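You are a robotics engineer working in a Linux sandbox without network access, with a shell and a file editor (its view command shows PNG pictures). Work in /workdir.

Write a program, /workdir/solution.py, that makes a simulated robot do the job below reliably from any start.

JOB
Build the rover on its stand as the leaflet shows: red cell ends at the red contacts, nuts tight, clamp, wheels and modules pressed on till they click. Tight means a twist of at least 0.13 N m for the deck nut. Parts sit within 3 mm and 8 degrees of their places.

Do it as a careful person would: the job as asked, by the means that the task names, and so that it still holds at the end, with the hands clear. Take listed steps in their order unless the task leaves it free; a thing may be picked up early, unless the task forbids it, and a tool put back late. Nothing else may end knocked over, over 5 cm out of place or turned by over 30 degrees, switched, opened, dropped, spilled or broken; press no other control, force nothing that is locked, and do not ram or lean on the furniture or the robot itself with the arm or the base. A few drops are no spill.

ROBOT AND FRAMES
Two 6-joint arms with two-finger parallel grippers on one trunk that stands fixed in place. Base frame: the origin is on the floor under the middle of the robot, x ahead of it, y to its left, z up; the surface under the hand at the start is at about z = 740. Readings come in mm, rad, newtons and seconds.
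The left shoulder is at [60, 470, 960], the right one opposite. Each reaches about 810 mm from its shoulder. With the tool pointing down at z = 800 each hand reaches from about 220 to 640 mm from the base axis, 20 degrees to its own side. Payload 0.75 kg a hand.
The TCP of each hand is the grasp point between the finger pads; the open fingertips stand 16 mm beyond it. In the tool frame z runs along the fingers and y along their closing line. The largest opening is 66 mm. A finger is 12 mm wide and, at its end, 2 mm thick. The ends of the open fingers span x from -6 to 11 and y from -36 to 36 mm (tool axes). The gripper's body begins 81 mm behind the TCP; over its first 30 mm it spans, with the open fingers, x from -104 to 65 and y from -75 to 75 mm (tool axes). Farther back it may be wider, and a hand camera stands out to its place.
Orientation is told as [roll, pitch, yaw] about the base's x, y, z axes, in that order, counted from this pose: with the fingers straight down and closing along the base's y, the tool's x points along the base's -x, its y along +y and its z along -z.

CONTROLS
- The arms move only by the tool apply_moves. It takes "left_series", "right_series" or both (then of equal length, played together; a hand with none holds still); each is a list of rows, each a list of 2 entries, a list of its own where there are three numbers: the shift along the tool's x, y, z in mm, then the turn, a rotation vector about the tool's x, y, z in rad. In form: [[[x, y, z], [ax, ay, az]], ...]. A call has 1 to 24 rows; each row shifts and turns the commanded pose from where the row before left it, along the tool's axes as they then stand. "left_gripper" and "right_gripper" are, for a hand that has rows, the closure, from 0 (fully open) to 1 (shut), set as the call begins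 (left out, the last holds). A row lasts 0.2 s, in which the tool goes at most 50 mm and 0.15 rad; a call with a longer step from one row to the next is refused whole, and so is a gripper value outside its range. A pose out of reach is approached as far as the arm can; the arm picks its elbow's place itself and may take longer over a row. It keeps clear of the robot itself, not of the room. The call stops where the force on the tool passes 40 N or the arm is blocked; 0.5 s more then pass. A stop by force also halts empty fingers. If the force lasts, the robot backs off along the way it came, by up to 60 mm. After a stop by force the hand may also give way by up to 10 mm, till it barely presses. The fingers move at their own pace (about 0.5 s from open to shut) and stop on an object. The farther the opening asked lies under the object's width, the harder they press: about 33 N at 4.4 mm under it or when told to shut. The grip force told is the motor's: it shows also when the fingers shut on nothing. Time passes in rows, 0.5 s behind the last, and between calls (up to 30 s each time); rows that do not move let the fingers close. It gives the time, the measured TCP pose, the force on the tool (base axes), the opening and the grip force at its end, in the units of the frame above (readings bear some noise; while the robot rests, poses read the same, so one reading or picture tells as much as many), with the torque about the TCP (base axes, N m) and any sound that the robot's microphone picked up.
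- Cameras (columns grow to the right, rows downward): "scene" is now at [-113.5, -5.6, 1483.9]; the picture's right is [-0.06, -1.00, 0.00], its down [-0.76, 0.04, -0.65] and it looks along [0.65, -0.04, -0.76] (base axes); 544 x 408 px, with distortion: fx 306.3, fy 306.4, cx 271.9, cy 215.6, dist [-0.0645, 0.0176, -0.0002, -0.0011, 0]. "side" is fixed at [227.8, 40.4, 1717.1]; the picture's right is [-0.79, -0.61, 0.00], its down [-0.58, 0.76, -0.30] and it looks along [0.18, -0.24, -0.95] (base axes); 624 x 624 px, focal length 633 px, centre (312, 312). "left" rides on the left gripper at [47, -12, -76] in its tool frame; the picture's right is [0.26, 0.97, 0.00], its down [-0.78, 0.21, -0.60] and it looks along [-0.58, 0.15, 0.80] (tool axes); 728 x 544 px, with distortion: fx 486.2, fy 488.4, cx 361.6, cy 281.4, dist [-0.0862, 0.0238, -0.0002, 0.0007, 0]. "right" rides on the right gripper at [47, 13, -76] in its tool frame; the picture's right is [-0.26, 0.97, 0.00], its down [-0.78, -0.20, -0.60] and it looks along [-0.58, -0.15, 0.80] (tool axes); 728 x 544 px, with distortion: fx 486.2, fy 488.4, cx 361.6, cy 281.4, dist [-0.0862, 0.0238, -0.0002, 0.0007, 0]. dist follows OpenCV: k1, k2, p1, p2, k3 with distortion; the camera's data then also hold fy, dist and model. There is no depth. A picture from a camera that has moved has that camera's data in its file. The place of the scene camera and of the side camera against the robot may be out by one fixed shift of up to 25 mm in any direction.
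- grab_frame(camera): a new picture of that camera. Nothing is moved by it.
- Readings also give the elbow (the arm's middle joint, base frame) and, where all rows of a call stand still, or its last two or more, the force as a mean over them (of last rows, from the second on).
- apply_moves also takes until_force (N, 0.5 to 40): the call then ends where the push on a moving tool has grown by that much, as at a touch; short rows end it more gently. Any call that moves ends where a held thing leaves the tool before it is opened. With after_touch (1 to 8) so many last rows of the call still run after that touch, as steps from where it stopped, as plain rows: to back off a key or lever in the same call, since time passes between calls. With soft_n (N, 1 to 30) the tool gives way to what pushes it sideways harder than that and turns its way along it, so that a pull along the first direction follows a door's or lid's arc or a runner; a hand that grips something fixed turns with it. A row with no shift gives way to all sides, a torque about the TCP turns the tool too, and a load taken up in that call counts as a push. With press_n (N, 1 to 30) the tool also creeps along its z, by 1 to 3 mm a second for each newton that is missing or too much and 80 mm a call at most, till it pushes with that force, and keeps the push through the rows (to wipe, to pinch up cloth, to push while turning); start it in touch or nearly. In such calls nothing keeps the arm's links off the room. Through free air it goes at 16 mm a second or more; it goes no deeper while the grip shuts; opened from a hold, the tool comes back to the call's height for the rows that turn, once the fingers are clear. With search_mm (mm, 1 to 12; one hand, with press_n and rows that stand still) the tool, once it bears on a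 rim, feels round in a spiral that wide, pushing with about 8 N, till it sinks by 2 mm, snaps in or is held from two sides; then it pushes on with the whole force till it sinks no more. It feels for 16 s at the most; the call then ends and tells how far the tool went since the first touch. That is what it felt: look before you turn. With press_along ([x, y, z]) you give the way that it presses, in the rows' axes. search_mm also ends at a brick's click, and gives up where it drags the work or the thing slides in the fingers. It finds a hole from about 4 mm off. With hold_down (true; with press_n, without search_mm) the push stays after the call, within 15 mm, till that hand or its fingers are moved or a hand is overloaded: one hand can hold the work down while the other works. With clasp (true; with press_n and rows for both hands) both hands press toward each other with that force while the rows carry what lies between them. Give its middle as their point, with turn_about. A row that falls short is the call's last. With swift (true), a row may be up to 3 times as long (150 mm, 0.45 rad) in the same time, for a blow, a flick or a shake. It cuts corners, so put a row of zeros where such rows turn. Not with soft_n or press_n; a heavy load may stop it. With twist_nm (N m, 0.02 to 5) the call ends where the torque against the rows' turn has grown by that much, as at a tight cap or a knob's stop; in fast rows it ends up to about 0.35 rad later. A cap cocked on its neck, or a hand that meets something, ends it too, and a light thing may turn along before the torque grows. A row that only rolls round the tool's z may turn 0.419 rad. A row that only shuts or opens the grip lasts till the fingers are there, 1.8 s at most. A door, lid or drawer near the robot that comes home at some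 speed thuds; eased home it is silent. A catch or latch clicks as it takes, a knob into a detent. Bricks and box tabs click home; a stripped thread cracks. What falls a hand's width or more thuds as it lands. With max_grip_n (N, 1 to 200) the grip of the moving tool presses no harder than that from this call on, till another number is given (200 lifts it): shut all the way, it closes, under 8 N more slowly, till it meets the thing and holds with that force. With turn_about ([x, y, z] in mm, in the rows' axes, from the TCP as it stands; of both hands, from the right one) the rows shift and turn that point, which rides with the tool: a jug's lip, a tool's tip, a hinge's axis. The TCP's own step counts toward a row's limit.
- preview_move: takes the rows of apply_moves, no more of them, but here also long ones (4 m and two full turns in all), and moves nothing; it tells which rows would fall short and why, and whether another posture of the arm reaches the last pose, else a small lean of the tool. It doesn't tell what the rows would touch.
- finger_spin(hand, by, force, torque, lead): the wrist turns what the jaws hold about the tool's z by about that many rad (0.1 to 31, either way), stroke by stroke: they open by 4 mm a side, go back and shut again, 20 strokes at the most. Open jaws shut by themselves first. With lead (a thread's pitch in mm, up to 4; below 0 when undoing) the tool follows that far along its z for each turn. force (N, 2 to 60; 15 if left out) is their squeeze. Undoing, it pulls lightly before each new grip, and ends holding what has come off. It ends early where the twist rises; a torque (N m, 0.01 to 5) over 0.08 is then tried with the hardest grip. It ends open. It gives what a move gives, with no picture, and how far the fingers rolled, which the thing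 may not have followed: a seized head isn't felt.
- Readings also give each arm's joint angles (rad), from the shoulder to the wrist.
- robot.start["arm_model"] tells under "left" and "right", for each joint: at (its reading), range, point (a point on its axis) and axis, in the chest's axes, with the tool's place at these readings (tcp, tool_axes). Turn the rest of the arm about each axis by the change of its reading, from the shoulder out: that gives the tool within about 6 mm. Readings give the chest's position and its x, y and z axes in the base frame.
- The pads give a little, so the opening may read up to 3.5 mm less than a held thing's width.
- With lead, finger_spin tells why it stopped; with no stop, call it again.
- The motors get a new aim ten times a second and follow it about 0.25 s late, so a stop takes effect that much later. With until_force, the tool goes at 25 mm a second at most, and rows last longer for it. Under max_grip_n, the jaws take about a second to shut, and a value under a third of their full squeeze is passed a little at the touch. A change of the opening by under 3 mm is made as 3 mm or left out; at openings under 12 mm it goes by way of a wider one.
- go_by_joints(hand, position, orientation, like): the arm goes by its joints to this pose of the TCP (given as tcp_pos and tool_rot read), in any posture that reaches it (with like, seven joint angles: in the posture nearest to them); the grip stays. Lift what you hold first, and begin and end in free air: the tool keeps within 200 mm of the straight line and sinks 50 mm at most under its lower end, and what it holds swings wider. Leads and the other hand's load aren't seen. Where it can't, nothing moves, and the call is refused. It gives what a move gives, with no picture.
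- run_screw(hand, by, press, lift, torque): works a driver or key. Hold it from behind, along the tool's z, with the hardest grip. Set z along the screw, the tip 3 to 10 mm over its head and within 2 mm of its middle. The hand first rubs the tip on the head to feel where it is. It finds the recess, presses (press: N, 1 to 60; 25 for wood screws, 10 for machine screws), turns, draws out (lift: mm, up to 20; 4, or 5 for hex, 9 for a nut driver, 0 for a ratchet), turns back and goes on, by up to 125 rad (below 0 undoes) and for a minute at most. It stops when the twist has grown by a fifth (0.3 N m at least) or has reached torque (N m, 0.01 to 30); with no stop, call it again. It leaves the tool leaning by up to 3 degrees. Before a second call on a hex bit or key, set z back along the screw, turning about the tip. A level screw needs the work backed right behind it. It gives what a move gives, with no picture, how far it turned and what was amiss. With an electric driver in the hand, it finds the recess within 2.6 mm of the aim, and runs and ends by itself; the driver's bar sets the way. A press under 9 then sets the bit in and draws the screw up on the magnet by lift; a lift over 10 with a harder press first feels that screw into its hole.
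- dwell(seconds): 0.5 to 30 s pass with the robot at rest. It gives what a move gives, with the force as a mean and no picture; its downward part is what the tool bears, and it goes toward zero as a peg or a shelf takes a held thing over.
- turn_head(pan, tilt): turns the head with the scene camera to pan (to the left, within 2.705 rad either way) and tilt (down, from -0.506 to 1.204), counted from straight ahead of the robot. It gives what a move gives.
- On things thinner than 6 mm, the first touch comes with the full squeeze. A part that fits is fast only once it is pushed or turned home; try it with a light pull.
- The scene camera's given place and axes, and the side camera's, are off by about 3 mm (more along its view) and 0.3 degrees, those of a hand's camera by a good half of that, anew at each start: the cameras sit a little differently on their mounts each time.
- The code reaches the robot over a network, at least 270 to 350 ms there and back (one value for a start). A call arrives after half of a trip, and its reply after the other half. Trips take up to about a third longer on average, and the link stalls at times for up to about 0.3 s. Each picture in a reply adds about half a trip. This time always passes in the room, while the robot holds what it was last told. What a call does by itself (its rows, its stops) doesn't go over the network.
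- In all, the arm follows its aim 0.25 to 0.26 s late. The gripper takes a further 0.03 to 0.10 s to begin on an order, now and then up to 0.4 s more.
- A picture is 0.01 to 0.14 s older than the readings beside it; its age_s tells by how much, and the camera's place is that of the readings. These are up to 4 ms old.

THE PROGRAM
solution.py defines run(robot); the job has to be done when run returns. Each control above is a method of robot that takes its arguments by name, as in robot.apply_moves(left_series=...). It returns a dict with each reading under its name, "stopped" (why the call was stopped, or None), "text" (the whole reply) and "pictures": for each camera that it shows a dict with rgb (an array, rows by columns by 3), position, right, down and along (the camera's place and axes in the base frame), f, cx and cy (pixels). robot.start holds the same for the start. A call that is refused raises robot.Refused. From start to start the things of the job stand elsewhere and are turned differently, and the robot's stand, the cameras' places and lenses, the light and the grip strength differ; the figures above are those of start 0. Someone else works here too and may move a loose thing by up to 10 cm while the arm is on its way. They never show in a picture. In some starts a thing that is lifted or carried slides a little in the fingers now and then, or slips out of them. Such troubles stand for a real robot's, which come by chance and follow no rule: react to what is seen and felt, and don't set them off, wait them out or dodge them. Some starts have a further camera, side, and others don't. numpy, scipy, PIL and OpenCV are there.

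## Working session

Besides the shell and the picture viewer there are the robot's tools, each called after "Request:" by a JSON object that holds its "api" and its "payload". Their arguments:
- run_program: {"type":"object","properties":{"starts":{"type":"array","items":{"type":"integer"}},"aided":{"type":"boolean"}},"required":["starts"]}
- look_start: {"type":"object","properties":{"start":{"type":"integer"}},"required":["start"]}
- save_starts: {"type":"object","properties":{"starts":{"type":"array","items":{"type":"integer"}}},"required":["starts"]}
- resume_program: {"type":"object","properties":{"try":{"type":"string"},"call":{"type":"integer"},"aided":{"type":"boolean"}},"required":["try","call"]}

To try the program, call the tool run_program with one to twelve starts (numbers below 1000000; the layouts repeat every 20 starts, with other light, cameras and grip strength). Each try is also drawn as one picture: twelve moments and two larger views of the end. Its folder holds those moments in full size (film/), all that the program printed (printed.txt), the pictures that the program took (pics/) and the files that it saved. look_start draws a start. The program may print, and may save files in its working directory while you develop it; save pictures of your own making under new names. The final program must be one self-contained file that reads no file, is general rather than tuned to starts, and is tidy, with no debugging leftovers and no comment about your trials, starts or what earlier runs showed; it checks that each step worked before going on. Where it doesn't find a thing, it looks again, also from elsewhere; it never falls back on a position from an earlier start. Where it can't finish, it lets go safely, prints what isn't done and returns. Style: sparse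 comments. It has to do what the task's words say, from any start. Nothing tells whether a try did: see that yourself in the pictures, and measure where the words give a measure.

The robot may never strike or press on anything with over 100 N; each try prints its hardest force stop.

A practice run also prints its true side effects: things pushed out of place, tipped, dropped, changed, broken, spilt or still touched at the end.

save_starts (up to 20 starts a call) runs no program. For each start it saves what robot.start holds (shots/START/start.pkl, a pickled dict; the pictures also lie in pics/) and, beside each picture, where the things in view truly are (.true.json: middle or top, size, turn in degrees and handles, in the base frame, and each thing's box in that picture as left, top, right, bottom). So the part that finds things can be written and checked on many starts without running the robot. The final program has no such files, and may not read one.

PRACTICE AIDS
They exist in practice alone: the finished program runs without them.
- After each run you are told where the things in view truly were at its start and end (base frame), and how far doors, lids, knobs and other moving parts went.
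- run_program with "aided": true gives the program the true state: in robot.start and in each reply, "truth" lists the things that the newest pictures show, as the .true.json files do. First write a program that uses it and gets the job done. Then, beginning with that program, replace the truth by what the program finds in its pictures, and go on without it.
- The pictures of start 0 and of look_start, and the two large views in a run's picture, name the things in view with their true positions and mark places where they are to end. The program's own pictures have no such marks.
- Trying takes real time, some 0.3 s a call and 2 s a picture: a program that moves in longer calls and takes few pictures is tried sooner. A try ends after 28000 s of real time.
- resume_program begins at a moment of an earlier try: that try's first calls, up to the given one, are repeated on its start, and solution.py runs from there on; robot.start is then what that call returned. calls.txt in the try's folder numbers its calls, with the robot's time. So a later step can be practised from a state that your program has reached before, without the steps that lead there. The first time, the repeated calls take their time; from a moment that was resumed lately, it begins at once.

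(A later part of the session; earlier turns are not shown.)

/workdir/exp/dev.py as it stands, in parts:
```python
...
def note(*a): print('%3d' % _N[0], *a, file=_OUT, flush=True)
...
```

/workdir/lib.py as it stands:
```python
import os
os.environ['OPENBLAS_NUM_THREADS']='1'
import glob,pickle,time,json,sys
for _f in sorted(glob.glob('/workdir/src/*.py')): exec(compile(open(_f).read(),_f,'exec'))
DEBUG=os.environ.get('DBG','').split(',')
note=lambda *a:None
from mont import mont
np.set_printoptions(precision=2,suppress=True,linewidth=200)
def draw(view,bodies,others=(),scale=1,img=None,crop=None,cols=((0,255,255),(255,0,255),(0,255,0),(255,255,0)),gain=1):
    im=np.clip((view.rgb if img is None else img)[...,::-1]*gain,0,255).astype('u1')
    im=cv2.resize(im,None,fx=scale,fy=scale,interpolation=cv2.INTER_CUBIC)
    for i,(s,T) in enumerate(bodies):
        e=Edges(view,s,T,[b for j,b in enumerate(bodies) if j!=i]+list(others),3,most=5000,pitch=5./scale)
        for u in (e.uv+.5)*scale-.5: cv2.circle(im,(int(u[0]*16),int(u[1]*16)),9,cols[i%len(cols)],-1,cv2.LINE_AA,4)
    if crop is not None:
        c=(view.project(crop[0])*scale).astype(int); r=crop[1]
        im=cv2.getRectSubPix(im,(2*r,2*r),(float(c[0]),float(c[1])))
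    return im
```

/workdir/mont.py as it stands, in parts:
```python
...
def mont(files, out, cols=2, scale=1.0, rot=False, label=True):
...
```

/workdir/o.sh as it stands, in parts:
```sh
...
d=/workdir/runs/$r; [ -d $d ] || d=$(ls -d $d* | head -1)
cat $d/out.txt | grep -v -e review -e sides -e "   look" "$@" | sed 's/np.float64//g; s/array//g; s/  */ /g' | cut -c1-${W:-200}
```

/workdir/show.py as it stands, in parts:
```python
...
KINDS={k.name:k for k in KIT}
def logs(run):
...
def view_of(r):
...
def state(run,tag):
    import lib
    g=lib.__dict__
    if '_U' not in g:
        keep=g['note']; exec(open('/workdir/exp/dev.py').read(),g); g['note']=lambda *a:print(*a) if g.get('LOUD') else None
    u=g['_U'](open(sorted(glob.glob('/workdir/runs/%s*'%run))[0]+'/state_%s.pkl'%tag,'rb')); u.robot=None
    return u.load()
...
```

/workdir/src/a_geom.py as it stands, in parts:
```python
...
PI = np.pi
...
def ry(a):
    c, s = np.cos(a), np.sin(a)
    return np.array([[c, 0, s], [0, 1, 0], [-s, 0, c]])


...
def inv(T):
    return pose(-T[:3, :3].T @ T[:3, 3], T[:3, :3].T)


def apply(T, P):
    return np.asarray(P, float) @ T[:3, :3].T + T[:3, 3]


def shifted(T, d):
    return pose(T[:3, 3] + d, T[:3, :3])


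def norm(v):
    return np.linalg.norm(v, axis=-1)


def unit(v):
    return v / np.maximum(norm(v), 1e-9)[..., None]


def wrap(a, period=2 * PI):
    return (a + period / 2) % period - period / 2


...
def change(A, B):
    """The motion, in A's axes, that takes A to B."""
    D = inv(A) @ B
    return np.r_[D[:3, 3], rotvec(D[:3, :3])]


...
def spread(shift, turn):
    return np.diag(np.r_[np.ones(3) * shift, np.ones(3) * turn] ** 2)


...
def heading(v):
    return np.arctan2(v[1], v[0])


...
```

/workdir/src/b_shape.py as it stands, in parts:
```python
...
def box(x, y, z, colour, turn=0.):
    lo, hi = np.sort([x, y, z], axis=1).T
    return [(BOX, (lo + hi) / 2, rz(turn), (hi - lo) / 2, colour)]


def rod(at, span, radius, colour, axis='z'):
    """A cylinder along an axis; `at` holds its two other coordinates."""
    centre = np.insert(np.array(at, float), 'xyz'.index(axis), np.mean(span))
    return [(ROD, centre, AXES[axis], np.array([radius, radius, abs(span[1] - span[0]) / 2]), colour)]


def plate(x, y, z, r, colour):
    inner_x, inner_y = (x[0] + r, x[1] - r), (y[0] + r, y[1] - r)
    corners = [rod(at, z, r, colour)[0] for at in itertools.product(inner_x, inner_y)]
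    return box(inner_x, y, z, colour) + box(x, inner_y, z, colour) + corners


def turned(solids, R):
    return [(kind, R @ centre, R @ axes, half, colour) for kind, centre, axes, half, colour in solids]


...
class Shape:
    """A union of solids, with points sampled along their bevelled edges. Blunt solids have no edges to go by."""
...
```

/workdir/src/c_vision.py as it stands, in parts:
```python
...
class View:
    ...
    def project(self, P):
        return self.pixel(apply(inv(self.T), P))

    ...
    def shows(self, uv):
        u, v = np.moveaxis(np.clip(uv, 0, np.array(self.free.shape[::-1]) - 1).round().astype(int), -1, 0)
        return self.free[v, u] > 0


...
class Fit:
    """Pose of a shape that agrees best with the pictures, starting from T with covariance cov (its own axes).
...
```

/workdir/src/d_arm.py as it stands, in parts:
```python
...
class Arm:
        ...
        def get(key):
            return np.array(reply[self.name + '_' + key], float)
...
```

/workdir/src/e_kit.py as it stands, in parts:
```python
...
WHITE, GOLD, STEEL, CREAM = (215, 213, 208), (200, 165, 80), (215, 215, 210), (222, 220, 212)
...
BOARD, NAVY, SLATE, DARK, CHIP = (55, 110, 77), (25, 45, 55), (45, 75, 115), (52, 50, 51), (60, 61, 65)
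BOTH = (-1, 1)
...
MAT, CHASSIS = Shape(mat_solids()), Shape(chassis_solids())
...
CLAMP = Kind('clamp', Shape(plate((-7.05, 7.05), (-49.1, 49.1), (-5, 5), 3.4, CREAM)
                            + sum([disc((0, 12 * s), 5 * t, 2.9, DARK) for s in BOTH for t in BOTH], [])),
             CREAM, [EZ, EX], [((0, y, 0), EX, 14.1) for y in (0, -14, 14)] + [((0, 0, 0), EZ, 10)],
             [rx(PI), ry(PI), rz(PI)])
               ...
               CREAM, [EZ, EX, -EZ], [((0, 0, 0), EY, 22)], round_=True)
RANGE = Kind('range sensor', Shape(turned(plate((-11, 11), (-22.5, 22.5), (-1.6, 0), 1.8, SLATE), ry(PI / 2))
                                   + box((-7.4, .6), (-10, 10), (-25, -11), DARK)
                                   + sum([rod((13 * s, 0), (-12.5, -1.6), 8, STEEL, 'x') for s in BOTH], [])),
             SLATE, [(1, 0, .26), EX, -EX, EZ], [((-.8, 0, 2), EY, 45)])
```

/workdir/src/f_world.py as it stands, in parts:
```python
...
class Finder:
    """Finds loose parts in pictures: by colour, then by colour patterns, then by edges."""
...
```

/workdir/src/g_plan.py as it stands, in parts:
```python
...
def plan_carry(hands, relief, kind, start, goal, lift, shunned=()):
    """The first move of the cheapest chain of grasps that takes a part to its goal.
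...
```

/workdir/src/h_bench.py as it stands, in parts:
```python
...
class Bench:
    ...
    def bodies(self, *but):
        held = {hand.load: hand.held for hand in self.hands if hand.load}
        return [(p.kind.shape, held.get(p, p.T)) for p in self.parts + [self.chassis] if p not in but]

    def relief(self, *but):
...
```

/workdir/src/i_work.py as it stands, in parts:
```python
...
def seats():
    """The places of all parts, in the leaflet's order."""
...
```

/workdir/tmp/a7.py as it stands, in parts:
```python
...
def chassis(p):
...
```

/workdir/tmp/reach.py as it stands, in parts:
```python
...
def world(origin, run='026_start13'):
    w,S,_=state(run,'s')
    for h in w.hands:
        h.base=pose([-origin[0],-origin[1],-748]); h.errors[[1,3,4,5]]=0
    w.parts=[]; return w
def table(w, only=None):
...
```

View /workdir/tmp/m.png

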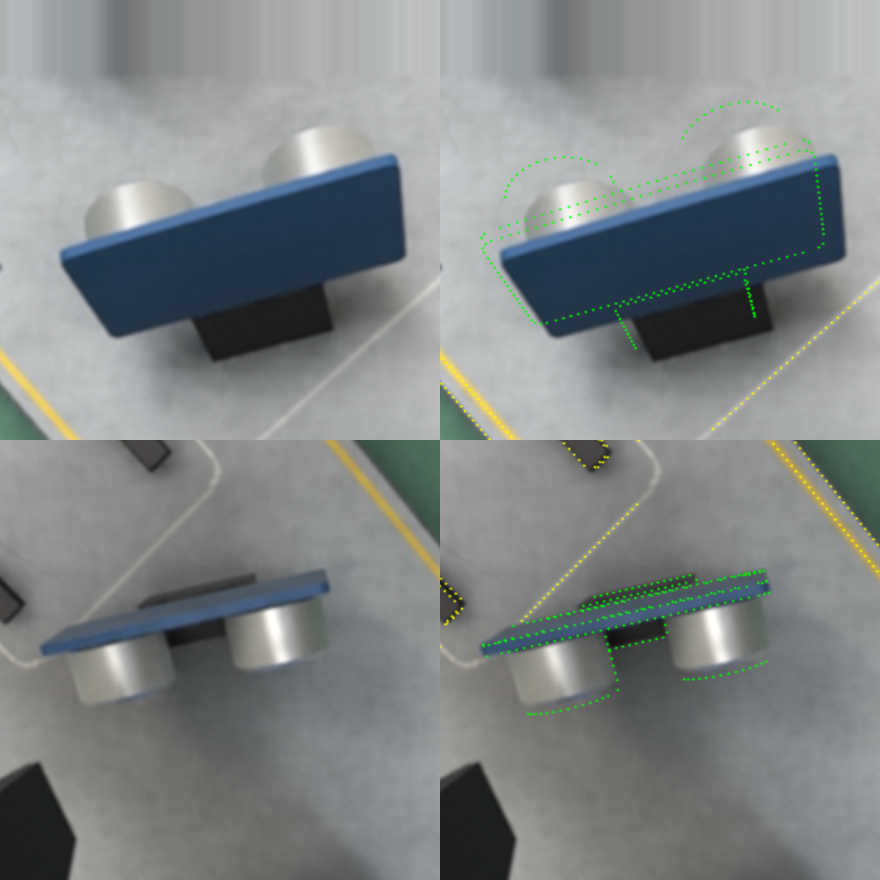

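```bash
cd /workdir && cat runs/026*/out.txt | grep review | awk '{k=$3; if($3=="range"){m=$6;s=$5}else{m=$5;s=$4}; print k,m,s}' | sort -k1,1 -k2,2n | awk '{a[$1]=a[$1]" "$2 ($3=="False"?"*":"")} END{for(k in a) print k,substr(a[k],1,110)}'; cat > tmp/x.py <<'E'
from show import *
L=logs('026_start2')
F=Finder()
for c in (1263,1265,1289,1785,1834):
    r=L[c]; v=view_of(r); T=[T for n,T,_ in r['parts'] if n=='range sensor'][0]
    oth=[(KINDS[n].shape,T) for n,T,_ in r['parts'] if n!='range sensor']
    for ln in (12.5,11.5,11,10.5):
        sh=Shape(turned(plate((-11, 11), (-22.5, 22.5), (-1.6, 0), 1.8, SLATE), ry(PI / 2))+ box((-7.4, .6), (-10, 10), (-25, -11), DARK)+ sum([rod((13 * s, 0), (-ln, -1.6), 8, STEEL, 'x') for s in BOTH], []))
        f=Fit(sh,T,spread(1.,.025),[v],F.fixed+oth); print(c,ln,f.count,'%.2f %.1f'%(f.share,f.score),change(T,f.T))
E
./py tmp/x.py
```

```text
spacer  0.43 0.47 0.47 0.48 0.48 0.49 0.50 0.52 0.53 0.54 0.54 0.55 0.57 0.57 0.58 0.58 0.59 0.61 0.62 0.62 0.63 0.63
driver  0.89 0.91 0.95 0.96 1.00 1.02 1.02 1.02
wheel  0.67 0.68 0.69 0.70 0.70 0.70 0.72 0.73 0.73 0.74 0.74 0.77 0.77 0.77 0.78 0.79 0.80 0.81 0.81 0.82 0.83 0.83
nut  0.45 0.47 0.55 0.60 0.60 0.60 0.61 0.62 0.62 0.63 0.63 0.64 0.65 0.65 0.66 0.66 0.67 0.67 0.67 0.67 0.69 0.69
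cell  0.00* 0.91 0.95 0.96 0.97 0.98 0.99 1.01 1.02* 1.02 1.02 1.03 1.03 1.05 1.05 1.05 1.06 1.06 1.07 1.07 1.10 1.
range  0.11* 0.11* 0.12* 0.12* 0.13* 0.14* 0.15* 0.46 0.50 0.55 0.64 0.67 0.68 0.68 0.70 0.73 0.74 0.75 0.79 0.79 0.
motor  0.63 0.64 0.65 0.66 0.69* 0.71 0.74 0.74 0.74 0.75 0.76 0.77 0.77 0.78 0.78 0.78 0.79 0.79 0.79 0.81 0.81 0.8
sounder  0.42 0.42 0.42 0.55 0.58 0.61 0.61 0.62 0.62 0.65 0.68 0.69 0.72 0.72 0.73 0.87 1.25
deck  0.60 0.63 0.65 0.67 0.67 0.70 0.73 0.74
controller  0.57 0.59 0.61 0.65 0.73 0.82 0.83 0.83 0.83 0.83 0.86 0.87 0.88 0.89 0.92 0.94* 0.95
clamp  1.04 1.05 1.13 1.14 1.16 1.20 1.27 1.30
1263 12.5 219 0.71 154.3 [-0.41  0.11  0.49  0.    0.    0.  ]
1263 11.5 257 0.62 158.0 [-0.44  0.1   0.45  0.    0.    0.  ]
1263 11 251 0.62 155.9 [-0.45  0.11  0.44  0.    0.    0.  ]
1263 10.5 250 0.63 158.1 [-0.4   0.11  0.51  0.    0.    0.  ]
1265 12.5 223 0.74 164.1 [-0.29  0.2   0.47 -0.    0.   -0.  ]
1265 11.5 258 0.63 163.3 [-0.3   0.2   0.46 -0.    0.    0.  ]
1265 11 253 0.64 162.8 [-0.3   0.2   0.46 -0.    0.   -0.  ]
1265 10.5 254 0.65 164.3 [-0.28  0.2   0.49 -0.    0.    0.  ]
1289 12.5 233 0.23 53.9 [-0.07  0.05 -0.11 -0.   -0.01  0.  ]
1289 11.5 231 0.25 58.5 [ 0.07  0.05 -0.35  0.   -0.01 -0.  ]
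1289 11 227 0.31 70.8 [ 0.1   0.07 -0.48  0.   -0.01 -0.  ]
1289 10.5 227 0.31 70.9 [-0.12  0.06 -0.03 -0.   -0.02  0.  ]
1785 12.5 248 0.30 74.5 [-0.2   0.18 -0.28 -0.   -0.01  0.  ]
1785 11.5 241 0.33 79.6 [-0.19  0.18 -0.55 -0.   -0.01 -0.  ]
1785 11 252 0.35 87.2 [-0.18  0.2  -0.47 -0.   -0.01  0.  ]
1785 10.5 243 0.34 83.6 [-0.21  0.19  0.01 -0.   -0.01 -0.  ]
1834 12.5 249 0.28 68.7 [-0.08  0.09 -0.12 -0.   -0.01 -0.  ]
1834 11.5 243 0.30 73.5 [-0.07  0.09 -0.61 -0.   -0.01 -0.  ]
1834 11 250 0.32 80.0 [-0.07  0.11 -0.39 -0.   -0.01  0.  ]
1834 10.5 243 0.33 80.4 [-0.12  0.11  0.16 -0.   -0.01 -0.  ]
```

```bash
cd /workdir && cat > tmp/x.py <<'E'
from show import *
L=logs('026_start2')
F=Finder()
T=[T for n,T,_ in L[1289]['parts'] if n=='range sensor'][0]
vs=[]
for c,r in L.items():
    if c>=1286 and c<1900:
        v=view_of(r); P=apply(T,RANGE.shape.hull)
        if v.shows(v.project(P)).all() and 0<apply(inv(v.T),T[:3,3])[2]<215: vs.append((c,v))
print([c for c,v in vs])
oth=[(KINDS[n].shape,T) for n,T,_ in L[1289]['parts'] if n!='range sensor']
def mk(ln=12.5,rad=8,x0=-7.4,x1=.6,col=STEEL,th=1.6,hy=10):
    return Shape(turned(plate((-11, 11), (-22.5, 22.5), (-th, 0), 1.8, SLATE), ry(PI / 2))+ box((x0,x1), (-hy, hy), (-25, -11), DARK)+ sum([rod((13 * s, 0), (-ln, -th), rad, col, 'x') for s in BOTH], []))
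def sc(**k):
    sh=mk(**k); fs=[Fit(sh,T,spread(.6,.01),[v],F.fixed+oth) for c,v in vs[:8]]
    print(k,'%.0f'%sum(f.score for f in fs),' '.join('%.2f'%f.share for f in fs))
for ln in (12.5,11.5,10.8,10,9.5): sc(ln=ln)
for x0,x1 in ((-7.4,.6),(-6.4,.6),(-8.4,.6),(-7.4,1.6),(-7.4,-.4)): sc(ln=10.8,x0=x0,x1=x1)
for rad in (7.5,8.5): sc(ln=10.8,rad=rad)
for col in ((170,170,165),(140,140,135)): sc(ln=10.8,col=col)
ims=[draw(v,[(mk(ln=10.8),Fit(mk(ln=10.8),T,spread(.6,.01),[v],F.fixed+oth).T)],scale=2.5,img=v.raw,crop=(T[:3,3],200)) for c,v in vs[:6]]
mont(ims,'/workdir/tmp/m.png',3,1)
E
./py tmp/x.py
```

```text
[1286, 1289, 1294, 1302, 1314, 1363, 1389, 1469, 1549, 1579, 1629, 1703, 1709, 1739, 1759, 1790, 1794, 1796, 1834, 1837, 1839, 1847]
{'ln': 12.5} 639 0.68 0.25 0.23 0.39 0.35 0.43 0.35 0.34
{'ln': 11.5} 708 0.69 0.25 0.25 0.45 0.38 0.45 0.39 0.42
{'ln': 10.8} 799 0.71 0.32 0.28 0.52 0.42 0.52 0.48 0.50
{'ln': 10} 664 0.69 0.26 0.22 0.40 0.37 0.46 0.35 0.38
{'ln': 9.5} 611 0.69 0.23 0.22 0.38 0.35 0.44 0.29 0.32
{'ln': 10.8, 'x0': -7.4, 'x1': 0.6} 799 0.71 0.32 0.28 0.52 0.42 0.52 0.48 0.50
{'ln': 10.8, 'x0': -6.4, 'x1': 0.6} 739 0.71 0.28 0.25 0.48 0.40 0.49 0.43 0.45
{'ln': 10.8, 'x0': -8.4, 'x1': 0.6} 744 0.71 0.29 0.25 0.48 0.39 0.49 0.44 0.45
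{'ln': 10.8, 'x0': -7.4, 'x1': 1.6} 730 0.63 0.26 0.22 0.52 0.38 0.47 0.48 0.48
{'ln': 10.8, 'x0': -7.4, 'x1': -0.4} 761 0.70 0.33 0.25 0.51 0.42 0.54 0.49 0.50
{'ln': 10.8, 'rad': 7.5} 771 0.71 0.30 0.28 0.49 0.42 0.52 0.47 0.47
{'ln': 10.8, 'rad': 8.5} 728 0.69 0.30 0.27 0.48 0.37 0.48 0.44 0.41
{'ln': 10.8, 'col': (170, 170, 165)} 743 0.76 0.28 0.26 0.50 0.44 0.50 0.53 0.53
{'ln': 10.8, 'col': (140, 140, 135)} 714 0.74 0.25 0.23 0.44 0.41 0.46 0.41 0.42
```

View /workdir/tmp/m.png

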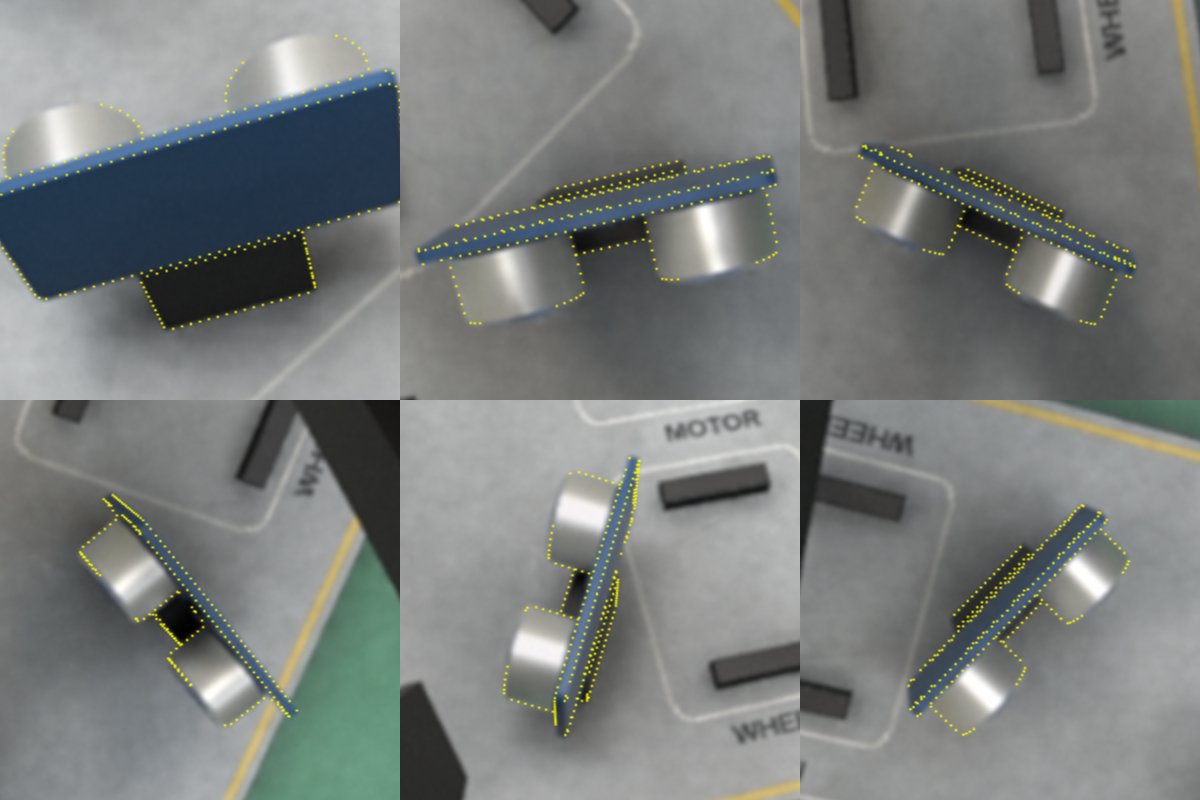

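```bash
cd /workdir && sed -i 's/rod((13 \* s, 0), (-12.5, -1.6), 8, STEEL/rod((13 * s, 0), (-10.8, -1.6), 8, STEEL/' src/e_kit.py && cat > tmp/x.py <<'E'
from tmp.sv import *
F=Finder()
for k in sorted(RUNS):
    w,S,n=state(RUNS[k],'s'); p=[p for p in w.parts if p.kind is RANGE][0]
    f=Fit(RANGE.shape,p.T,spread(2.,.1),p.views,F.fixed+w.bodies(p))
    print(k,len(p.views),p.T[:3,3],p.T[2,:3],'->',f.T[2,3].round(1),f.T[2,:3],'%.2f'%f.share,'low %.1f'%apply(f.T,RANGE.shape.hull)[:,2].min())
E
./py tmp/x.py
```

```text
0 3 [  67.23 -283.11   11.55] [ 1. -0.  0.] -> 11.5 [ 1. -0.  0.] 0.56 low 0.7
1 3 [  48.2  -286.86   11.62] [ 1.  0. -0.] -> 11.6 [ 1.    0.   -0.01] 0.58 low 0.7
2 3 [ -31.26 -433.35    4.4 ] [ 1.  0. -0.] -> 4.1 [ 1.   -0.   -0.01] 0.40 low -6.8
3 2 [ -76.16 -371.1     8.88] [0.93 0.19 0.32] -> 8.8 [0.93 0.2  0.32] 0.59 low -8.0
4 2 [  44.57 -294.5    12.22] [1. 0. 0.] -> 11.5 [ 1.   -0.02  0.  ] 0.65 low 0.3
5 2 [  33.37 -414.06    4.37] [ 1.  0. -0.] -> 3.8 [ 1.   -0.01  0.01] 0.50 low -7.1
6 2 [ -64.4  -323.46   12.37] [ 1. -0.  0.] -> 11.9 [ 1.    0.   -0.02] 0.59 low 0.9
7 2 [  31.01 -339.91   12.33] [1. 0. 0.] -> 11.7 [ 1.  0. -0.] 0.56 low 0.8
8 2 [  69.78 -369.7     8.53] [0.93 0.2  0.31] -> 8.5 [0.93 0.2  0.31] 0.49 low -8.2
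10 1 [  -5.78 -423.91    4.5 ] [ 1.  0. -0.] -> 4.2 [ 1.    0.01 -0.  ] 0.48 low -6.8
12 3 [ -23.85 -310.33   11.2 ] [ 1.    0.01 -0.01] -> 11.1 [ 1.    0.01 -0.01] 0.50 low 0.1
13 3 [ -23.56 -439.3     3.58] [ 1.   -0.   -0.01] -> 3.6 [ 1.   -0.   -0.01] 0.42 low -7.3
14 2 [   1.68 -254.93   13.16] [ 1.    0.08 -0.03] -> 13.2 [ 1.    0.08 -0.03] 0.66 low 0.6
15 2 [  37.35 -387.47    4.35] [ 1. -0.  0.] -> 3.8 [ 1.   -0.01 -0.  ] 0.57 low -7.1
16 3 [  50.84 -357.11   10.16] [0.89 0.3  0.35] -> 10.1 [0.89 0.3  0.35] 0.54 low -8.2
17 2 [  70.8  -413.82    4.35] [1. 0. 0.] -> 4.1 [1.   0.01 0.01] 0.50 low -6.9
18 3 [  -5.87 -299.22   12.25] [1. 0. 0.] -> 11.7 [ 1.  0. -0.] 0.55 low 0.9
19 1 [ -79.76 -306.45   12.5 ] [ 1. -0.  0.] -> 12.4 [1.   0.   0.01] 0.37 low 1.5
```

```bash
cd /workdir && cat > tmp/x.py <<'E'
from show import *
L=logs('026_start2')
F=Finder()
T=[T for n,T,_ in L[1289]['parts'] if n=='range sensor'][0]
vs=[(c,view_of(L[c])) for c in [1286, 1289, 1294, 1302, 1314, 1363, 1389, 1469]]
oth=[(KINDS[n].shape,T) for n,T,_ in L[1289]['parts'] if n!='range sensor']
def mk(ln=12.5,rad=8,x0=-7.4,x1=.6,col=STEEL,th=1.6,hy=10,b=0):
    return Shape(turned(plate((-11, 11), (-22.5, 22.5), (-th, 0), 1.8, SLATE), ry(PI / 2))+ box((x0,x1), (-hy, hy), (-25, -11), DARK)+ sum([rod((13 * s, 0), (-ln, -th), rad, col, 'x') for s in BOTH], []),bevel=b)
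def sc(**k):
    sh=mk(**k); fs=[Fit(sh,T,spread(1.,.01),[v],F.fixed+oth) for c,v in vs[:8]]
    print(k,'%.0f'%sum(f.score for f in fs),' '.join('%.2f'%f.share for f in fs), np.mean([change(T,f.T)[:3] for f in fs],0))
for ln,b in ((10.8,0),(11.2,0),(11.2,.5),(11.6,.5),(11.6,1),(11.2,1)): sc(ln=ln,b=b)
for th in (2,2.4): sc(ln=11.2,th=th); sc(ln=11.6,th=th,x0=-7.8,x1=.2)
E
./py tmp/x.py
```

```text
{'ln': 10.8, 'b': 0} 787 0.71 0.32 0.28 0.51 0.41 0.51 0.48 0.49 [ 0.04  0.07 -0.1 ]
{'ln': 11.2, 'b': 0} 740 0.70 0.28 0.28 0.48 0.40 0.47 0.43 0.44 [ 0.09  0.06 -0.31]
{'ln': 11.2, 'b': 0.5} 729 0.66 0.29 0.29 0.47 0.38 0.47 0.43 0.45 [ 0.11  0.07 -0.18]
{'ln': 11.6, 'b': 0.5} 677 0.64 0.26 0.27 0.44 0.38 0.44 0.38 0.41 [ 0.13  0.06 -0.19]
{'ln': 11.6, 'b': 1} 707 0.67 0.28 0.30 0.44 0.38 0.46 0.38 0.42 [ 0.13  0.05 -0.2 ]
{'ln': 11.2, 'b': 1} 737 0.65 0.33 0.33 0.45 0.41 0.50 0.42 0.44 [ 0.1   0.07 -0.06]
{'ln': 11.2, 'th': 2} 725 0.59 0.31 0.30 0.51 0.44 0.48 0.44 0.45 [ 0.16  0.07 -0.38]
{'ln': 11.6, 'th': 2, 'x0': -7.8, 'x1': 0.2} 689 0.65 0.27 0.29 0.46 0.40 0.45 0.40 0.42 [ 0.24  0.05 -0.43]
{'ln': 11.2, 'th': 2.4} 725 0.57 0.36 0.35 0.48 0.46 0.40 0.42 0.41 [ 0.23  0.1  -0.3 ]
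{'ln': 11.6, 'th': 2.4, 'x0': -7.8, 'x1': 0.2} 688 0.62 0.29 0.33 0.44 0.43 0.38 0.38 0.39 [ 0.34  0.09 -0.44]
```

```bash
cd /workdir && sed -i 's/rod((13 \* s, 0), (-10.8, -1.6), 8, STEEL/rod((13 * s, 0), (-11, -1.6), 8, STEEL/; s/SLATE, \[(1, 0, .26), EX, -EX, EZ\]/SLATE, [EX, -EX, EZ]/' src/e_kit.py && awk '$1>=1228 && $1<=1270' runs/026_start0/out.txt | sed 's/np.float64//g; s/array//g; s/  */ /g' | cut -c1-200; grep -h -B1 -A2 "snap" runs/026*/out.txt | sed 's/  */ /g' | grep -v -e '^--' | cut -c1-100 | awk '/to /{printf "%s | ", $0; next} /snap/{printf "SNAP "; next} {print ""}' | cut -c1-220 | head -50
```

```text
1228 look 577 0.77 900 0.53 [ 0.47 -0.03 0.01 0. -0. -10.38]
1228 inspect (364, (0.62), ([ 0.08, 0.02, 0.02, 0.24, -0.87, 0.38])) (362, (0.62), ([ 0.09, 0.02, 0.01, 0.03, -0.66, 0.27]))
1228 DONE controller
1228 == saved 16 call 1228 real 1521 cpu 131
1228 plan driver right True ((2.043206884093448), 0) [ 0.17 0.04 -0.98] [ 0. 0.17 -0.99] [-8.71 33.41 73.86] [ 0. -5.51 8.73]
1230 look 585 0.82 0 0.00 [ 0.47 -0.03 0.01 0. -0. -10.38]
1230 review driver True 0.89 [-0.02 -0.04 0.04 -0. 0. -0. ]
1232 look 416 0.82 0 0.00 [ 0.47 -0.03 0.01 0. -0. -10.38]
1232 review driver True 0.91 [ 0.01 -0. 0.05 0. 0. -0. ]
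1239 at grasp [-0.06 0.46 -1.05 -0.01 -0. -0. ] [1.2 3.2 1.1]
1240 width 25.1 26
1244 look 299 0.85 585 0.56 [ 0.52 0.09 0.01 0. -0. -10.06]
1244 load 169 0.52 0.54 [-0.56 0.49 -0.44 -0.49 -0.44 0.09] [-0.51 0.52 -0.61 -1.91 -2.08 0.14]
1246 to 10.9 0 7.84 [3.05 2.55 0. ] [ 4.5 3.9 -1.7]
1247 look 167 0.80 545 0.56 [ 0.5 0.23 0.01 0. -0. -9.87]
1247 load 167 0.53 0.54 [-0.58 0.48 -0.41 -0.59 -0.1 0.51] [-0.55 0.49 -0.54 -2.03 -1.73 1.37]
1248 to 8.4 0 7.29 [2.13 1.5 0. ] [ 4.4 4.2 -0.8]
1249 to 6.1 0 5.98 [1.31 0.85 0. ] [ 5.7 4.4 -0.6]
1250 to 3.9 0 5.23 [1.27 0.68 0. ] [ 5.7 4. -1.1]
1251 to 1.4 0 4.37 [1.35 0.91 0. ] [2.9 2. 2.3]
1252 to 2.9 0.0 4.09 [1.13 0.7 0. ] [ 4.9 3.6 -1.2]
1253 to 2.6 0.7 2.10 [-0.58 -0.73 0. ] [ 4.6 4.4 -1. ]
1254 to 0.6 1.4 2.33 [ 0.36 -0.19 0. ] [-0.6 -0.1 0.6]
1255 to 0.8 2.1 0.97 [0.75 0.11 0. ] [-10.6 -11.2 10.2]
1256 to -0.3 0.0 1.20 [0.54 0.04 0. ] [2. 2.5 0.7]
1257 to -0.3 4.6 1.17 [ 0.49 -0.14 0. ] [2.3 2. 1.6]
1258 to -0.3 9.1 1.06 [ 0.42 -0.21 0. ] [2.3 3.7 8.1]
1259 to -0.3 13.7 1.00 [ 0.56 -0.42 0. ] [ 0.4 1.1 11.3]
1260 >> apply_moves None ['heard: snap']
1260 to -0.3 18.3 0.08 [ 0.74 -0.27 0. ] [-9.3 -9.2 25.2]
1261 >> apply_moves None ['heard: pop']
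1262 look 142 0.81 501 0.55 [ 0.66 0.37 0.01 0. -0. -16.06]
1262 load 167 0.54 0.55 [-0.62 0.49 -0.35 -0.44 2.57 0.57] [-0.59 0.51 -0.43 -1.61 4.56 1.76]
1262 seated True ((0.7122460862171494), ([0.29, 0.33, 0. ]))
1267 look 811 0.81 781 0.50 [ 0.39 0.15 0.01 0. -0. -15.41]
1267 inspect (234, (0.53), ([-0.01, -0.08, 0.55, 1.14, 3.81, 10.81])) (230, (0.67), ([ 0.16, 0.09, 2.03, 4.79, 4.05, 16.57]))
1267 DONE driver
1267 == saved 17 call 1267 real 1570 cpu 136
1267 plan sounder right True ((0.9333928745416047), 0) [ 0.04 0.17 -0.98] [-0.04 0.16 -0.99] [ -9.59 -33.36 72.08] [ 5.51 0. 12.23]
1269 look 758 0.75 0 0.00 [ 0.39 0.15 0.01 0. -0. -15.41]
1269 review sounder True 0.55 [-0.09 -0.02 -0.02 -0. -0. 0. ]
245 to -0.5 13.7 0.46 [ 0.64 -0.34 0. ] [-1.3 -1.4 18.4] | SNAP 246 to -0.5 18.3 -0.57 [ 0.09 -0.73 0. ] [-1.2 -2.2 21.9] | 
291 to -0.9 35.8 0.05 [1.44 0. 0.26] [-12.1 -19.5 1.1] | SNAP 292 to -1.0 40.3 -0.64 [1.01 0. 0.5 ] [ -9.3 -20.1 1.3] | 
333 to -1.3 22.4 -0.40 [ 2.5 0. -0.09] [-8.7 18.3 0.8] | SNAP 334 to -1.4 26.8 -1.71 [1.91 0. 0.35] [-6. 15.5 0.2] | 
1220 to -0.3 9.1 0.87 [0.3 0.03 0. ] [-6.6 -4.5 17.9] | SNAP 1221 to -0.3 13.7 -0.38 [-0.05 -0.4 0. ] [-8.2 -5.6 21.5] | 
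1259 to -0.3 13.7 1.00 [ 0.56 -0.42 0. ] [ 0.4 1.1 11.3] | SNAP 1260 to -0.3 18.3 0.08 [ 0.74 -0.27 0. ] [-9.3 -9.2 25.2] | 
1294 to -0.6 13.7 -0.04 [-0.13 -1.14 0. ] [ 0.8 1.3 12.9] | SNAP 1295 to -1.0 18.3 -0.82 [-0.03 -0.75 0. ] [ 2.7 0.6 16.6] | 
1377 to -0.3 9.4 1.72 [-0.13 0.43 0. ] [ 0. -0.6 13.3] | SNAP 1378 to -0.3 14.1 0.41 [0.57 0.39 0. ] [-8.3 -6.2 17.7] | 
200 to -0.3 13.7 0.94 [-0.31 -0.26 0. ] [-2.8 -1.8 17.9] | SNAP 201 to -0.3 18.3 -0.13 [-0.61 -0.69 0. ] [ 0.5 1.7 21.3] | 
245 to -0.4 26.8 0.45 [1.2 0. 0.49] [ -9.6 -18.2 3. ] | SNAP 246 to -0.5 31.3 -0.54 [0.64 0. 0.64] [ -9.8 -18.9 0.7] | 
284 to 2.3 22.4 -2.20 [0.92 0. 1.04] [-2.1 10.3 7.5] | SNAP 285 to -3.2 26.8 -3.58 [1.7 0. 1.59] [-14. 25.6 11.1] | 
1066 to -0.3 18.3 0.76 [0.62 0.08 0. ] [ 2.7 -2.7 18.3] | SNAP 1067 to -0.3 22.9 -0.33 [ 1.07 -0.52 0. ] [ 9.6 -10.4 23.9] | 
1099 to -0.3 9.1 0.87 [ 1.02 -0.85 0. ] [-0.5 1.1 12.9] | SNAP 1100 to -0.3 13.7 0.02 [ 0.67 -0.45 0. ] [ 2.3 -2.3 16.9] | 
1156 to -0.7 9.1 0.18 [-0.52 0.06 0. ] [ 0.3 1.1 15. ] | SNAP 1157 to -0.8 13.7 -0.81 [-0.56 -0.06 0. ] [ 2.1 3.8 16.1] | 
160 to -0.6 13.7 0.44 [-0.6 0.65 0. ] [-0.1 1.3 18. ] | SNAP 161 to -0.6 18.3 -0.40 [-0.34 0.89 0. ] [ 2.4 2.3 21.2] | 
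196 to 2.5 17.9 5.24 [ 2.19 0. -0.88] [ -5. -10.4 8.3] | SNAP 197 to 2.2 22.4 -3.56 [-0.73 0. 0.7 ] [-3.7 -9.2 3.4] | 
237 to -3.7 26.8 -2.94 [ 1.6 0. -1.08] [-14. 21. 8.7] | SNAP 238 to -3.9 31.3 -3.83 [ 1.13 0. -0.51] [-13.2 22.8 7.5] | 
1184 to -0.3 13.7 0.76 [0.43 2.18 0. ] [-2.9 -1.1 15. ] | SNAP 1185 to -0.3 18.3 -0.24 [0.25 2.05 0. ] [ 4.9 4.3 16.4] | 
1217 to -0.3 13.7 1.22 [ 0.54 -1.19 0. ] [ 1.7 -0.2 15.5] | SNAP 1218 to -0.3 18.3 0.19 [ 0.91 -1.25 0. ] [ 5.5 -5.5 18.6] | 
1253 to -1.1 9.1 -0.07 [-0.32 0.92 0. ] [ 1.1 1.2 12.3] | SNAP 1254 to -1.1 13.7 -1.18 [-0.77 1.16 0. ] [ 3.6 1.9 16.5] | 
130 to -0.3 13.7 1.06 [-0.37 1.08 0. ] [ 1.7 2.2 16.6] | SNAP 131 to -0.3 18.3 0.25 [-0.66 0.66 0. ] [ 4.2 3.6 22. ] | 
168 to -3.2 26.8 -2.38 [ 1.32 0. -0.64] [-12.2 -20.5 5.6] | SNAP 169 to -3.4 31.3 -3.24 [ 1.27 0. -0.37] [-13. -21.1 3.3] | 
207 to 1.2 26.8 4.03 [ 3.73 0. -0.42] [-13.7 22.4 11.5] | SNAP 208 to 1.0 31.3 -5.52 [ 1.68 0. -0.12] [-8.5 16.7 5.2] | 
1214 to -0.3 9.1 1.46 [-0.36 1.18 0. ] [4.4 5.1 9.6] | SNAP 1215 to -0.3 13.7 0.49 [0.01 1.65 0. ] [ 5.6 5.2 13.8] | 
1250 to -0.3 9.1 0.99 [ 0.74 -0.74 0. ] [ 0.3 1.2 12.3] | SNAP 1251 to -0.3 13.7 0.08 [ 0.97 -0.58 0. ] [ 4.2 -4.8 15.3] | 
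1337 to -1.1 9.1 -0.12 [0.45 1.54 0. ] [ 0.6 2.4 12.5] | SNAP 1338 to -1.1 13.7 -1.14 [0.79 1.88 0. ] [ 2.5 2.9 16.4] | 
1403 to -0.3 18.8 0.93 [ 1.28 -0.55 0. ] [ 0.7 -2.2 16.6] | SNAP 1404 to -0.3 23.6 -0.06 [ 1.1 -0.43 0. ] [ 2.2 -2.8 19.1] | 
```

```bash
cd /workdir && cat > tmp/x.py <<'E'
from tmp.reach import *
print('           motR  motL  clamp whR   whL   cell  cell  sp    sp    sp    sp    deck  nut   nut   nut   nut   ctrl  drv   snd   rng')
for o in [(460,-140),(460,-40),(460,10),(510,-90),(510,-40),(470,-40),(560,10),(516,0),(516,10),(500,0),(480,10)]:
    print('%-10s'%str(o),' '.join('%-5s'%c for c in table(world(o))))
E
time ./py tmp/x.py
```

```text
           motR  motL  clamp whR   whL   cell  cell  sp    sp    sp    sp    deck  nut   nut   nut   nut   ctrl  drv   snd   rng
(460, -140) 1.1   1.1   1.0   0.1   1.5   0.6   0.4   0.2   0.2   0.1   0.1   0.1   0.1/52 0.1/22 0.1/51 0.1/51 0.2   0.9   0.8   0.1  
(460, -40) 1.2   2.7   1.4   0.1   0.4   0.6   0.4   0.5   1.6   0.1   0.1   0.1   0.2/21 0.3/16 0.1/51 0.1/51 0.4   1.1   0.8   0.1  
(460, 10)  2.1   1.9   1.6   0.3   0.2   0.6   0.5   1.3   1.1   0.1   0.1   0.1   0.3/16 0.2/19 0.1/51 0.1/51 0.5   1.1   1.0   0.1  
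(510, -90) 1.3   2.3   1.6   0.2   1.6   0.6   0.4   0.6   1.5   0.1   0.1   0.1   0.2/20 0.3/14 0.1/51 0.1/51 0.4   1.1   0.8   0.1  
(510, -40) 2.0   inf   2.8   0.4   0.9   0.8   0.6   1.3   inf   0.1   0.1   0.2   0.3/15 0.6/11 0.1/51 0.1/22 0.6   1.1   1.0   0.1  
(470, -40) 1.4   3.0   1.5   0.1   0.4   0.6   0.5   0.6   2.0   0.1   0.1   0.1   0.2/20 0.3/14 0.1/51 0.1/51 0.4   1.1   0.8   0.1  
(560, 10)  inf   inf   inf   1.5   1.3   3.3   2.1   inf   inf   0.2   0.1   0.3   1.2/6 1.0/9 0.2/19 0.1/22 4.1   1.1   1.5   0.4  
(516, 0)   2.8   2.8   4.4   0.8   0.8   1.2   1.1   3.1   3.1   0.1   0.1   0.3   0.5/12 0.5/12 0.1/51 0.1/51 2.0   1.1   1.2   0.3  
(516, 10)  3.4   2.5   4.1   0.8   0.8   1.0   0.9   4.5   2.5   0.1   0.1   0.2   0.6/10 0.4/12 0.1/51 0.1/51 1.4   1.1   1.2   0.2  
(500, 0)   2.4   2.4   3.5   0.5   0.5   0.9   0.8   2.2   2.2   0.1   0.1   0.2   0.3/14 0.3/14 0.1/51 0.1/51 1.4   1.1   1.0   0.2  
(480, 10)  2.2   2.0   2.3   0.4   0.3   0.8   0.6   1.8   1.3   0.1   0.1   0.2   0.3/15 0.3/15 0.1/52 0.1/51 0.8   1.1   1.0   0.2  
real	0m19.241s
user	0m18.986s
sys	0m0.224s
```

```bash
cd /workdir && cat > tmp/plans.py <<'E'
from tmp.sv import *
RUNS[9]='020_start9'
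def play(k,run=None,shift=0):
    w,_,n=state(run or RUNS[k],'s'); S=seats(); out=[]; w.shunned=[]
    w.chassis.kind.shape=CHASSIS
    for h in w.hands: h.base=shifted(h.base,[shift,0,0])
    for i,s in enumerate(S):
        goal=w.goal(s); c='X'; ps=sorted([p for p in w.parts if p.kind is s.kind and not p.seat],key=lambda p:norm(p.T[:3,3]-goal[:3,3])); used=ps[0]
        for p in ps:
            try:
                plan_carry(w.hands,w.relief(p),p.kind,p.T,goal,s.way*(s.entry+24)); c='%.0f'%plan_carry.note[0]+'+'*plan_carry.note[1]; used=p; break
            except Trouble as e: c='X'+('p' if 'place' in str(e) and 'grasp' in str(e) else 'w' if 'way' in str(e) else 'g(%d,%d)'%tuple(p.T[:2,3]))
        s.proud=0; used.T=w.goal(s); used.seat=s; s.part=used; out.append(c)
    return out
if __name__=='__main__':
    for k in map(int,sys.argv[1:]):
        print('%-3d'%k,' '.join('%-4s'%c for c in play(k,shift={10:44,18:44,13:40}.get(k,0))),flush=True)
E
(./py tmp/plans.py 0 1 2 3 4 5 6 7 8 9 > tmp/a.txt 2>&1 &  ./py tmp/plans.py 10 12 13 14 15 16 17 18 19 > tmp/b.txt 2>&1; wait); echo '    motR motL clmp whR  whL  cell cell sp   sp   sp   sp   deck nut  nut  nut  nut  ctrl drv  snd  rng'; cat tmp/a.txt tmp/b.txt
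```

```text
    motR motL clmp whR  whL  cell cell sp   sp   sp   sp   deck nut  nut  nut  nut  ctrl drv  snd  rng
0   1    2    4    0    2    4    8+   0    11+  0    0    3    0    0    0    0    5+   3    1    10+ 
1   1    2    2    0    0    2    2    0    1    0    0    0    0    0    0    1    2    1    9+   9+  
2   1    13+  3    0    2    7+   9+   1    2    0    0    2    0    1    0    0    5+   5    1    8+  
3   3    1    Xg(130,-43) 0    0    1    1    2    4+   0    0    0    1    1    0    0    1    1    8+   13++
4   1    2    2    0    2    3    8+   0    0    0    0    2    0    0    0    0    5+   3    1    9+  
5   1    3    3    0    0    3    4    1    2    0    0    0    0    1    0    0    6+   1    8+   8+  
6   2    17++ 4    0    2    7+   10+  1    2    0    0    2    1    1    0    0    5+   6+   9+   8+  
7   1    2    2    0    0    2    2    0    1    0    0    0    0    0    0    0    1    1    3    8+  
8   1    2    2    0    2    4    9+   0    0    0    0    2    0    0    0    0    5+   3    1    8+  
Traceback (most recent call last):
  File "/workdir/tmp/plans.py", line 17, in <module>
    print('%-3d'%k,' '.join('%-4s'%c for c in play(k,shift={10:44,18:44,13:40}.get(k,0))),flush=True)
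                                              ~~~~^^^^^^^^^^^^^^^^^^^^^^^^^^^^^^^^^^^^^^
  File "/workdir/tmp/plans.py", line 4, in play
    w,_,n=state(run or RUNS[k],'s'); S=seats(); out=[]; w.shunned=[]
          ~~~~~^^^^^^^^^^^^^^^^^^^^
  File "/workdir/show.py", line 31, in state
    u=g['_U'](open(sorted(glob.glob('/workdir/runs/%s*'%run))[0]+'/state_%s.pkl'%tag,'rb')); u.robot=None
              ~~~~^^^^^^^^^^^^^^^^^^^^^^^^^^^^^^^^^^^^^^^^^^^^^^^^^^^^^^^^^^^^^^^^^^^^^^^^
FileNotFoundError: [Errno 2] No such file or directory: '/workdir/runs/020_start9/state_s.pkl'
10  4    3    Xw   1    1    4    4    5    7+   0    0    0    1    4    0    0    5    2    1    8+  
12  1    5    2    0    1    6+   7+   0    1    0    0    1    0    0    0    0    5+   4    1    9+  
13  2    3    3    0    1    5    5    1    2    0    0    1    1    1    0    0    8+   2    3    9+  
14  4    1    Xg(76,-125) 1    0    1    1    3    5+   0    1    0    1    1    0    1    2    1    1    9+  
15  1    2    Xg(121,-165) 0    0    2    2    0    1    0    0    0    0    1    0    0    1    1    1    8+  
16  2    2    4    0    0    2    2    1    5+   0    0    0    0    1    0    1    1    1    1    8+  
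17  1    2    2    0    2    3    8+   0    0    0    0    2    0    0    0    0    5+   2    1    9+  
18  4    3    Xg(108,-132) 1    1    4    4    Xp   7+   0    4    0    1    4    0    0    7+   2    8+   9+  
19  1    3    3    0    1    4    5    1    2    0    0    0    1    1    0    1    4    4    1    9+  
```

```bash
cd /workdir && sed -i "s/RUNS\[9\]='020_start9'/RUNS[9]='019_start9'/" tmp/plans.py && ls runs/019_start9/*.pkl | head -3; cat > tmp/x.py <<'E'
from tmp.plans import *
for k in sorted(RUNS):
    try: w,S,n=state(RUNS[k],'s')
    except Exception as e: print(k,e); continue
    p=[p for p in w.parts if p.kind is CLAMP][0]
    h=min(w.hands,key=lambda h:norm(apply(h.base,h.arm.shoulder)-p.T[:3,3])); sh=apply(h.base,h.arm.shoulder)+[{10:44,18:44,13:40}.get(k,0),0,0]
    d=(p.T[:3,3]-sh)[:2]; ax=p.T[:2,1]
    near=min([(norm(q.T[:2,3]-p.T[:2,3]),q.kind.name) for q in w.parts if q is not p])
    print(k,p.T[:3,3].round(),'dist %.0f'%norm(d),'axis off radial %.0f deg'%np.degrees(np.arccos(abs(unit(d)@unit(ax)))),'yaw %.0f'%np.degrees(wrap(heading(ax),PI)),p.T[2,:3],'%.0f %s'%near)
E
./py tmp/x.py
```

```text
runs/019_start9/state_0.pkl
runs/019_start9/state_1.pkl
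runs/019_start9/state_2.pkl
0 [109. -92.   5.] dist 566 axis off radial 73 deg yaw -82 [0. 0. 1.] 118 motor
1 [  82. -127.    5.] dist 531 axis off radial 41 deg yaw 75 [ 0. -0.  1.] 82 motor
2 [  86. -105.    5.] dist 599 axis off radial 30 deg yaw -2 [0. 0. 1.] 92 motor
3 [130. -43.   5.] dist 661 axis off radial 52 deg yaw 85 [-0.  0.  1.] 162 motor
4 [  99. -165.    5.] dist 524 axis off radial 71 deg yaw 90 [-0. -0.  1.] 65 spacer
5 [  99. -165.    5.] dist 567 axis off radial 62 deg yaw 90 [0. 0. 1.] 102 motor
6 [ 20. -88.   5.] dist 559 axis off radial 42 deg yaw -10 [0. 0. 1.] 55 motor
7 [ 110. -129.    5.] dist 557 axis off radial 40 deg yaw 73 [-0.04  0.    1.  ] 110 motor
8 [ 101. -150.    5.] dist 537 axis off radial 55 deg yaw 76 [-0. -0.  1.] 101 motor
9 [ 105. -141.    5.] dist 494 axis off radial 71 deg yaw -49 [-0. -0.  1.] 74 spacer
10 [  72. -115.    5.] dist 643 axis off radial 14 deg yaw 48 [ 0. -0.  1.] 75 motor
12 [-31. -85.   5.] dist 471 axis off radial 45 deg yaw -6 [-0.  0.  1.] 64 motor
13 [  99. -165.    5.] dist 579 axis off radial 63 deg yaw 90 [0.03 0.   1.  ] 39 spacer
14 [  76. -125.    5.] dist 627 axis off radial 69 deg yaw -70 [-0.  0.  1.] 77 motor
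15 [ 121. -165.    5.] dist 538 axis off radial 70 deg yaw -81 [0. 0. 1.] 98 spacer
16 [  99. -165.    5.] dist 586 axis off radial 57 deg yaw 90 [0. 0. 1.] 94 spacer
17 [  87. -130.    5.] dist 525 axis off radial 6 deg yaw 17 [ 0. -0.  1.] 87 motor
18 [ 108. -132.    5.] dist 667 axis off radial 72 deg yaw -77 [-0. -0.  1.] 103 spacer
19 [  69. -140.    5.] dist 557 axis off radial 79 deg yaw -70 [-0.  0.  1.] 68 motor
```

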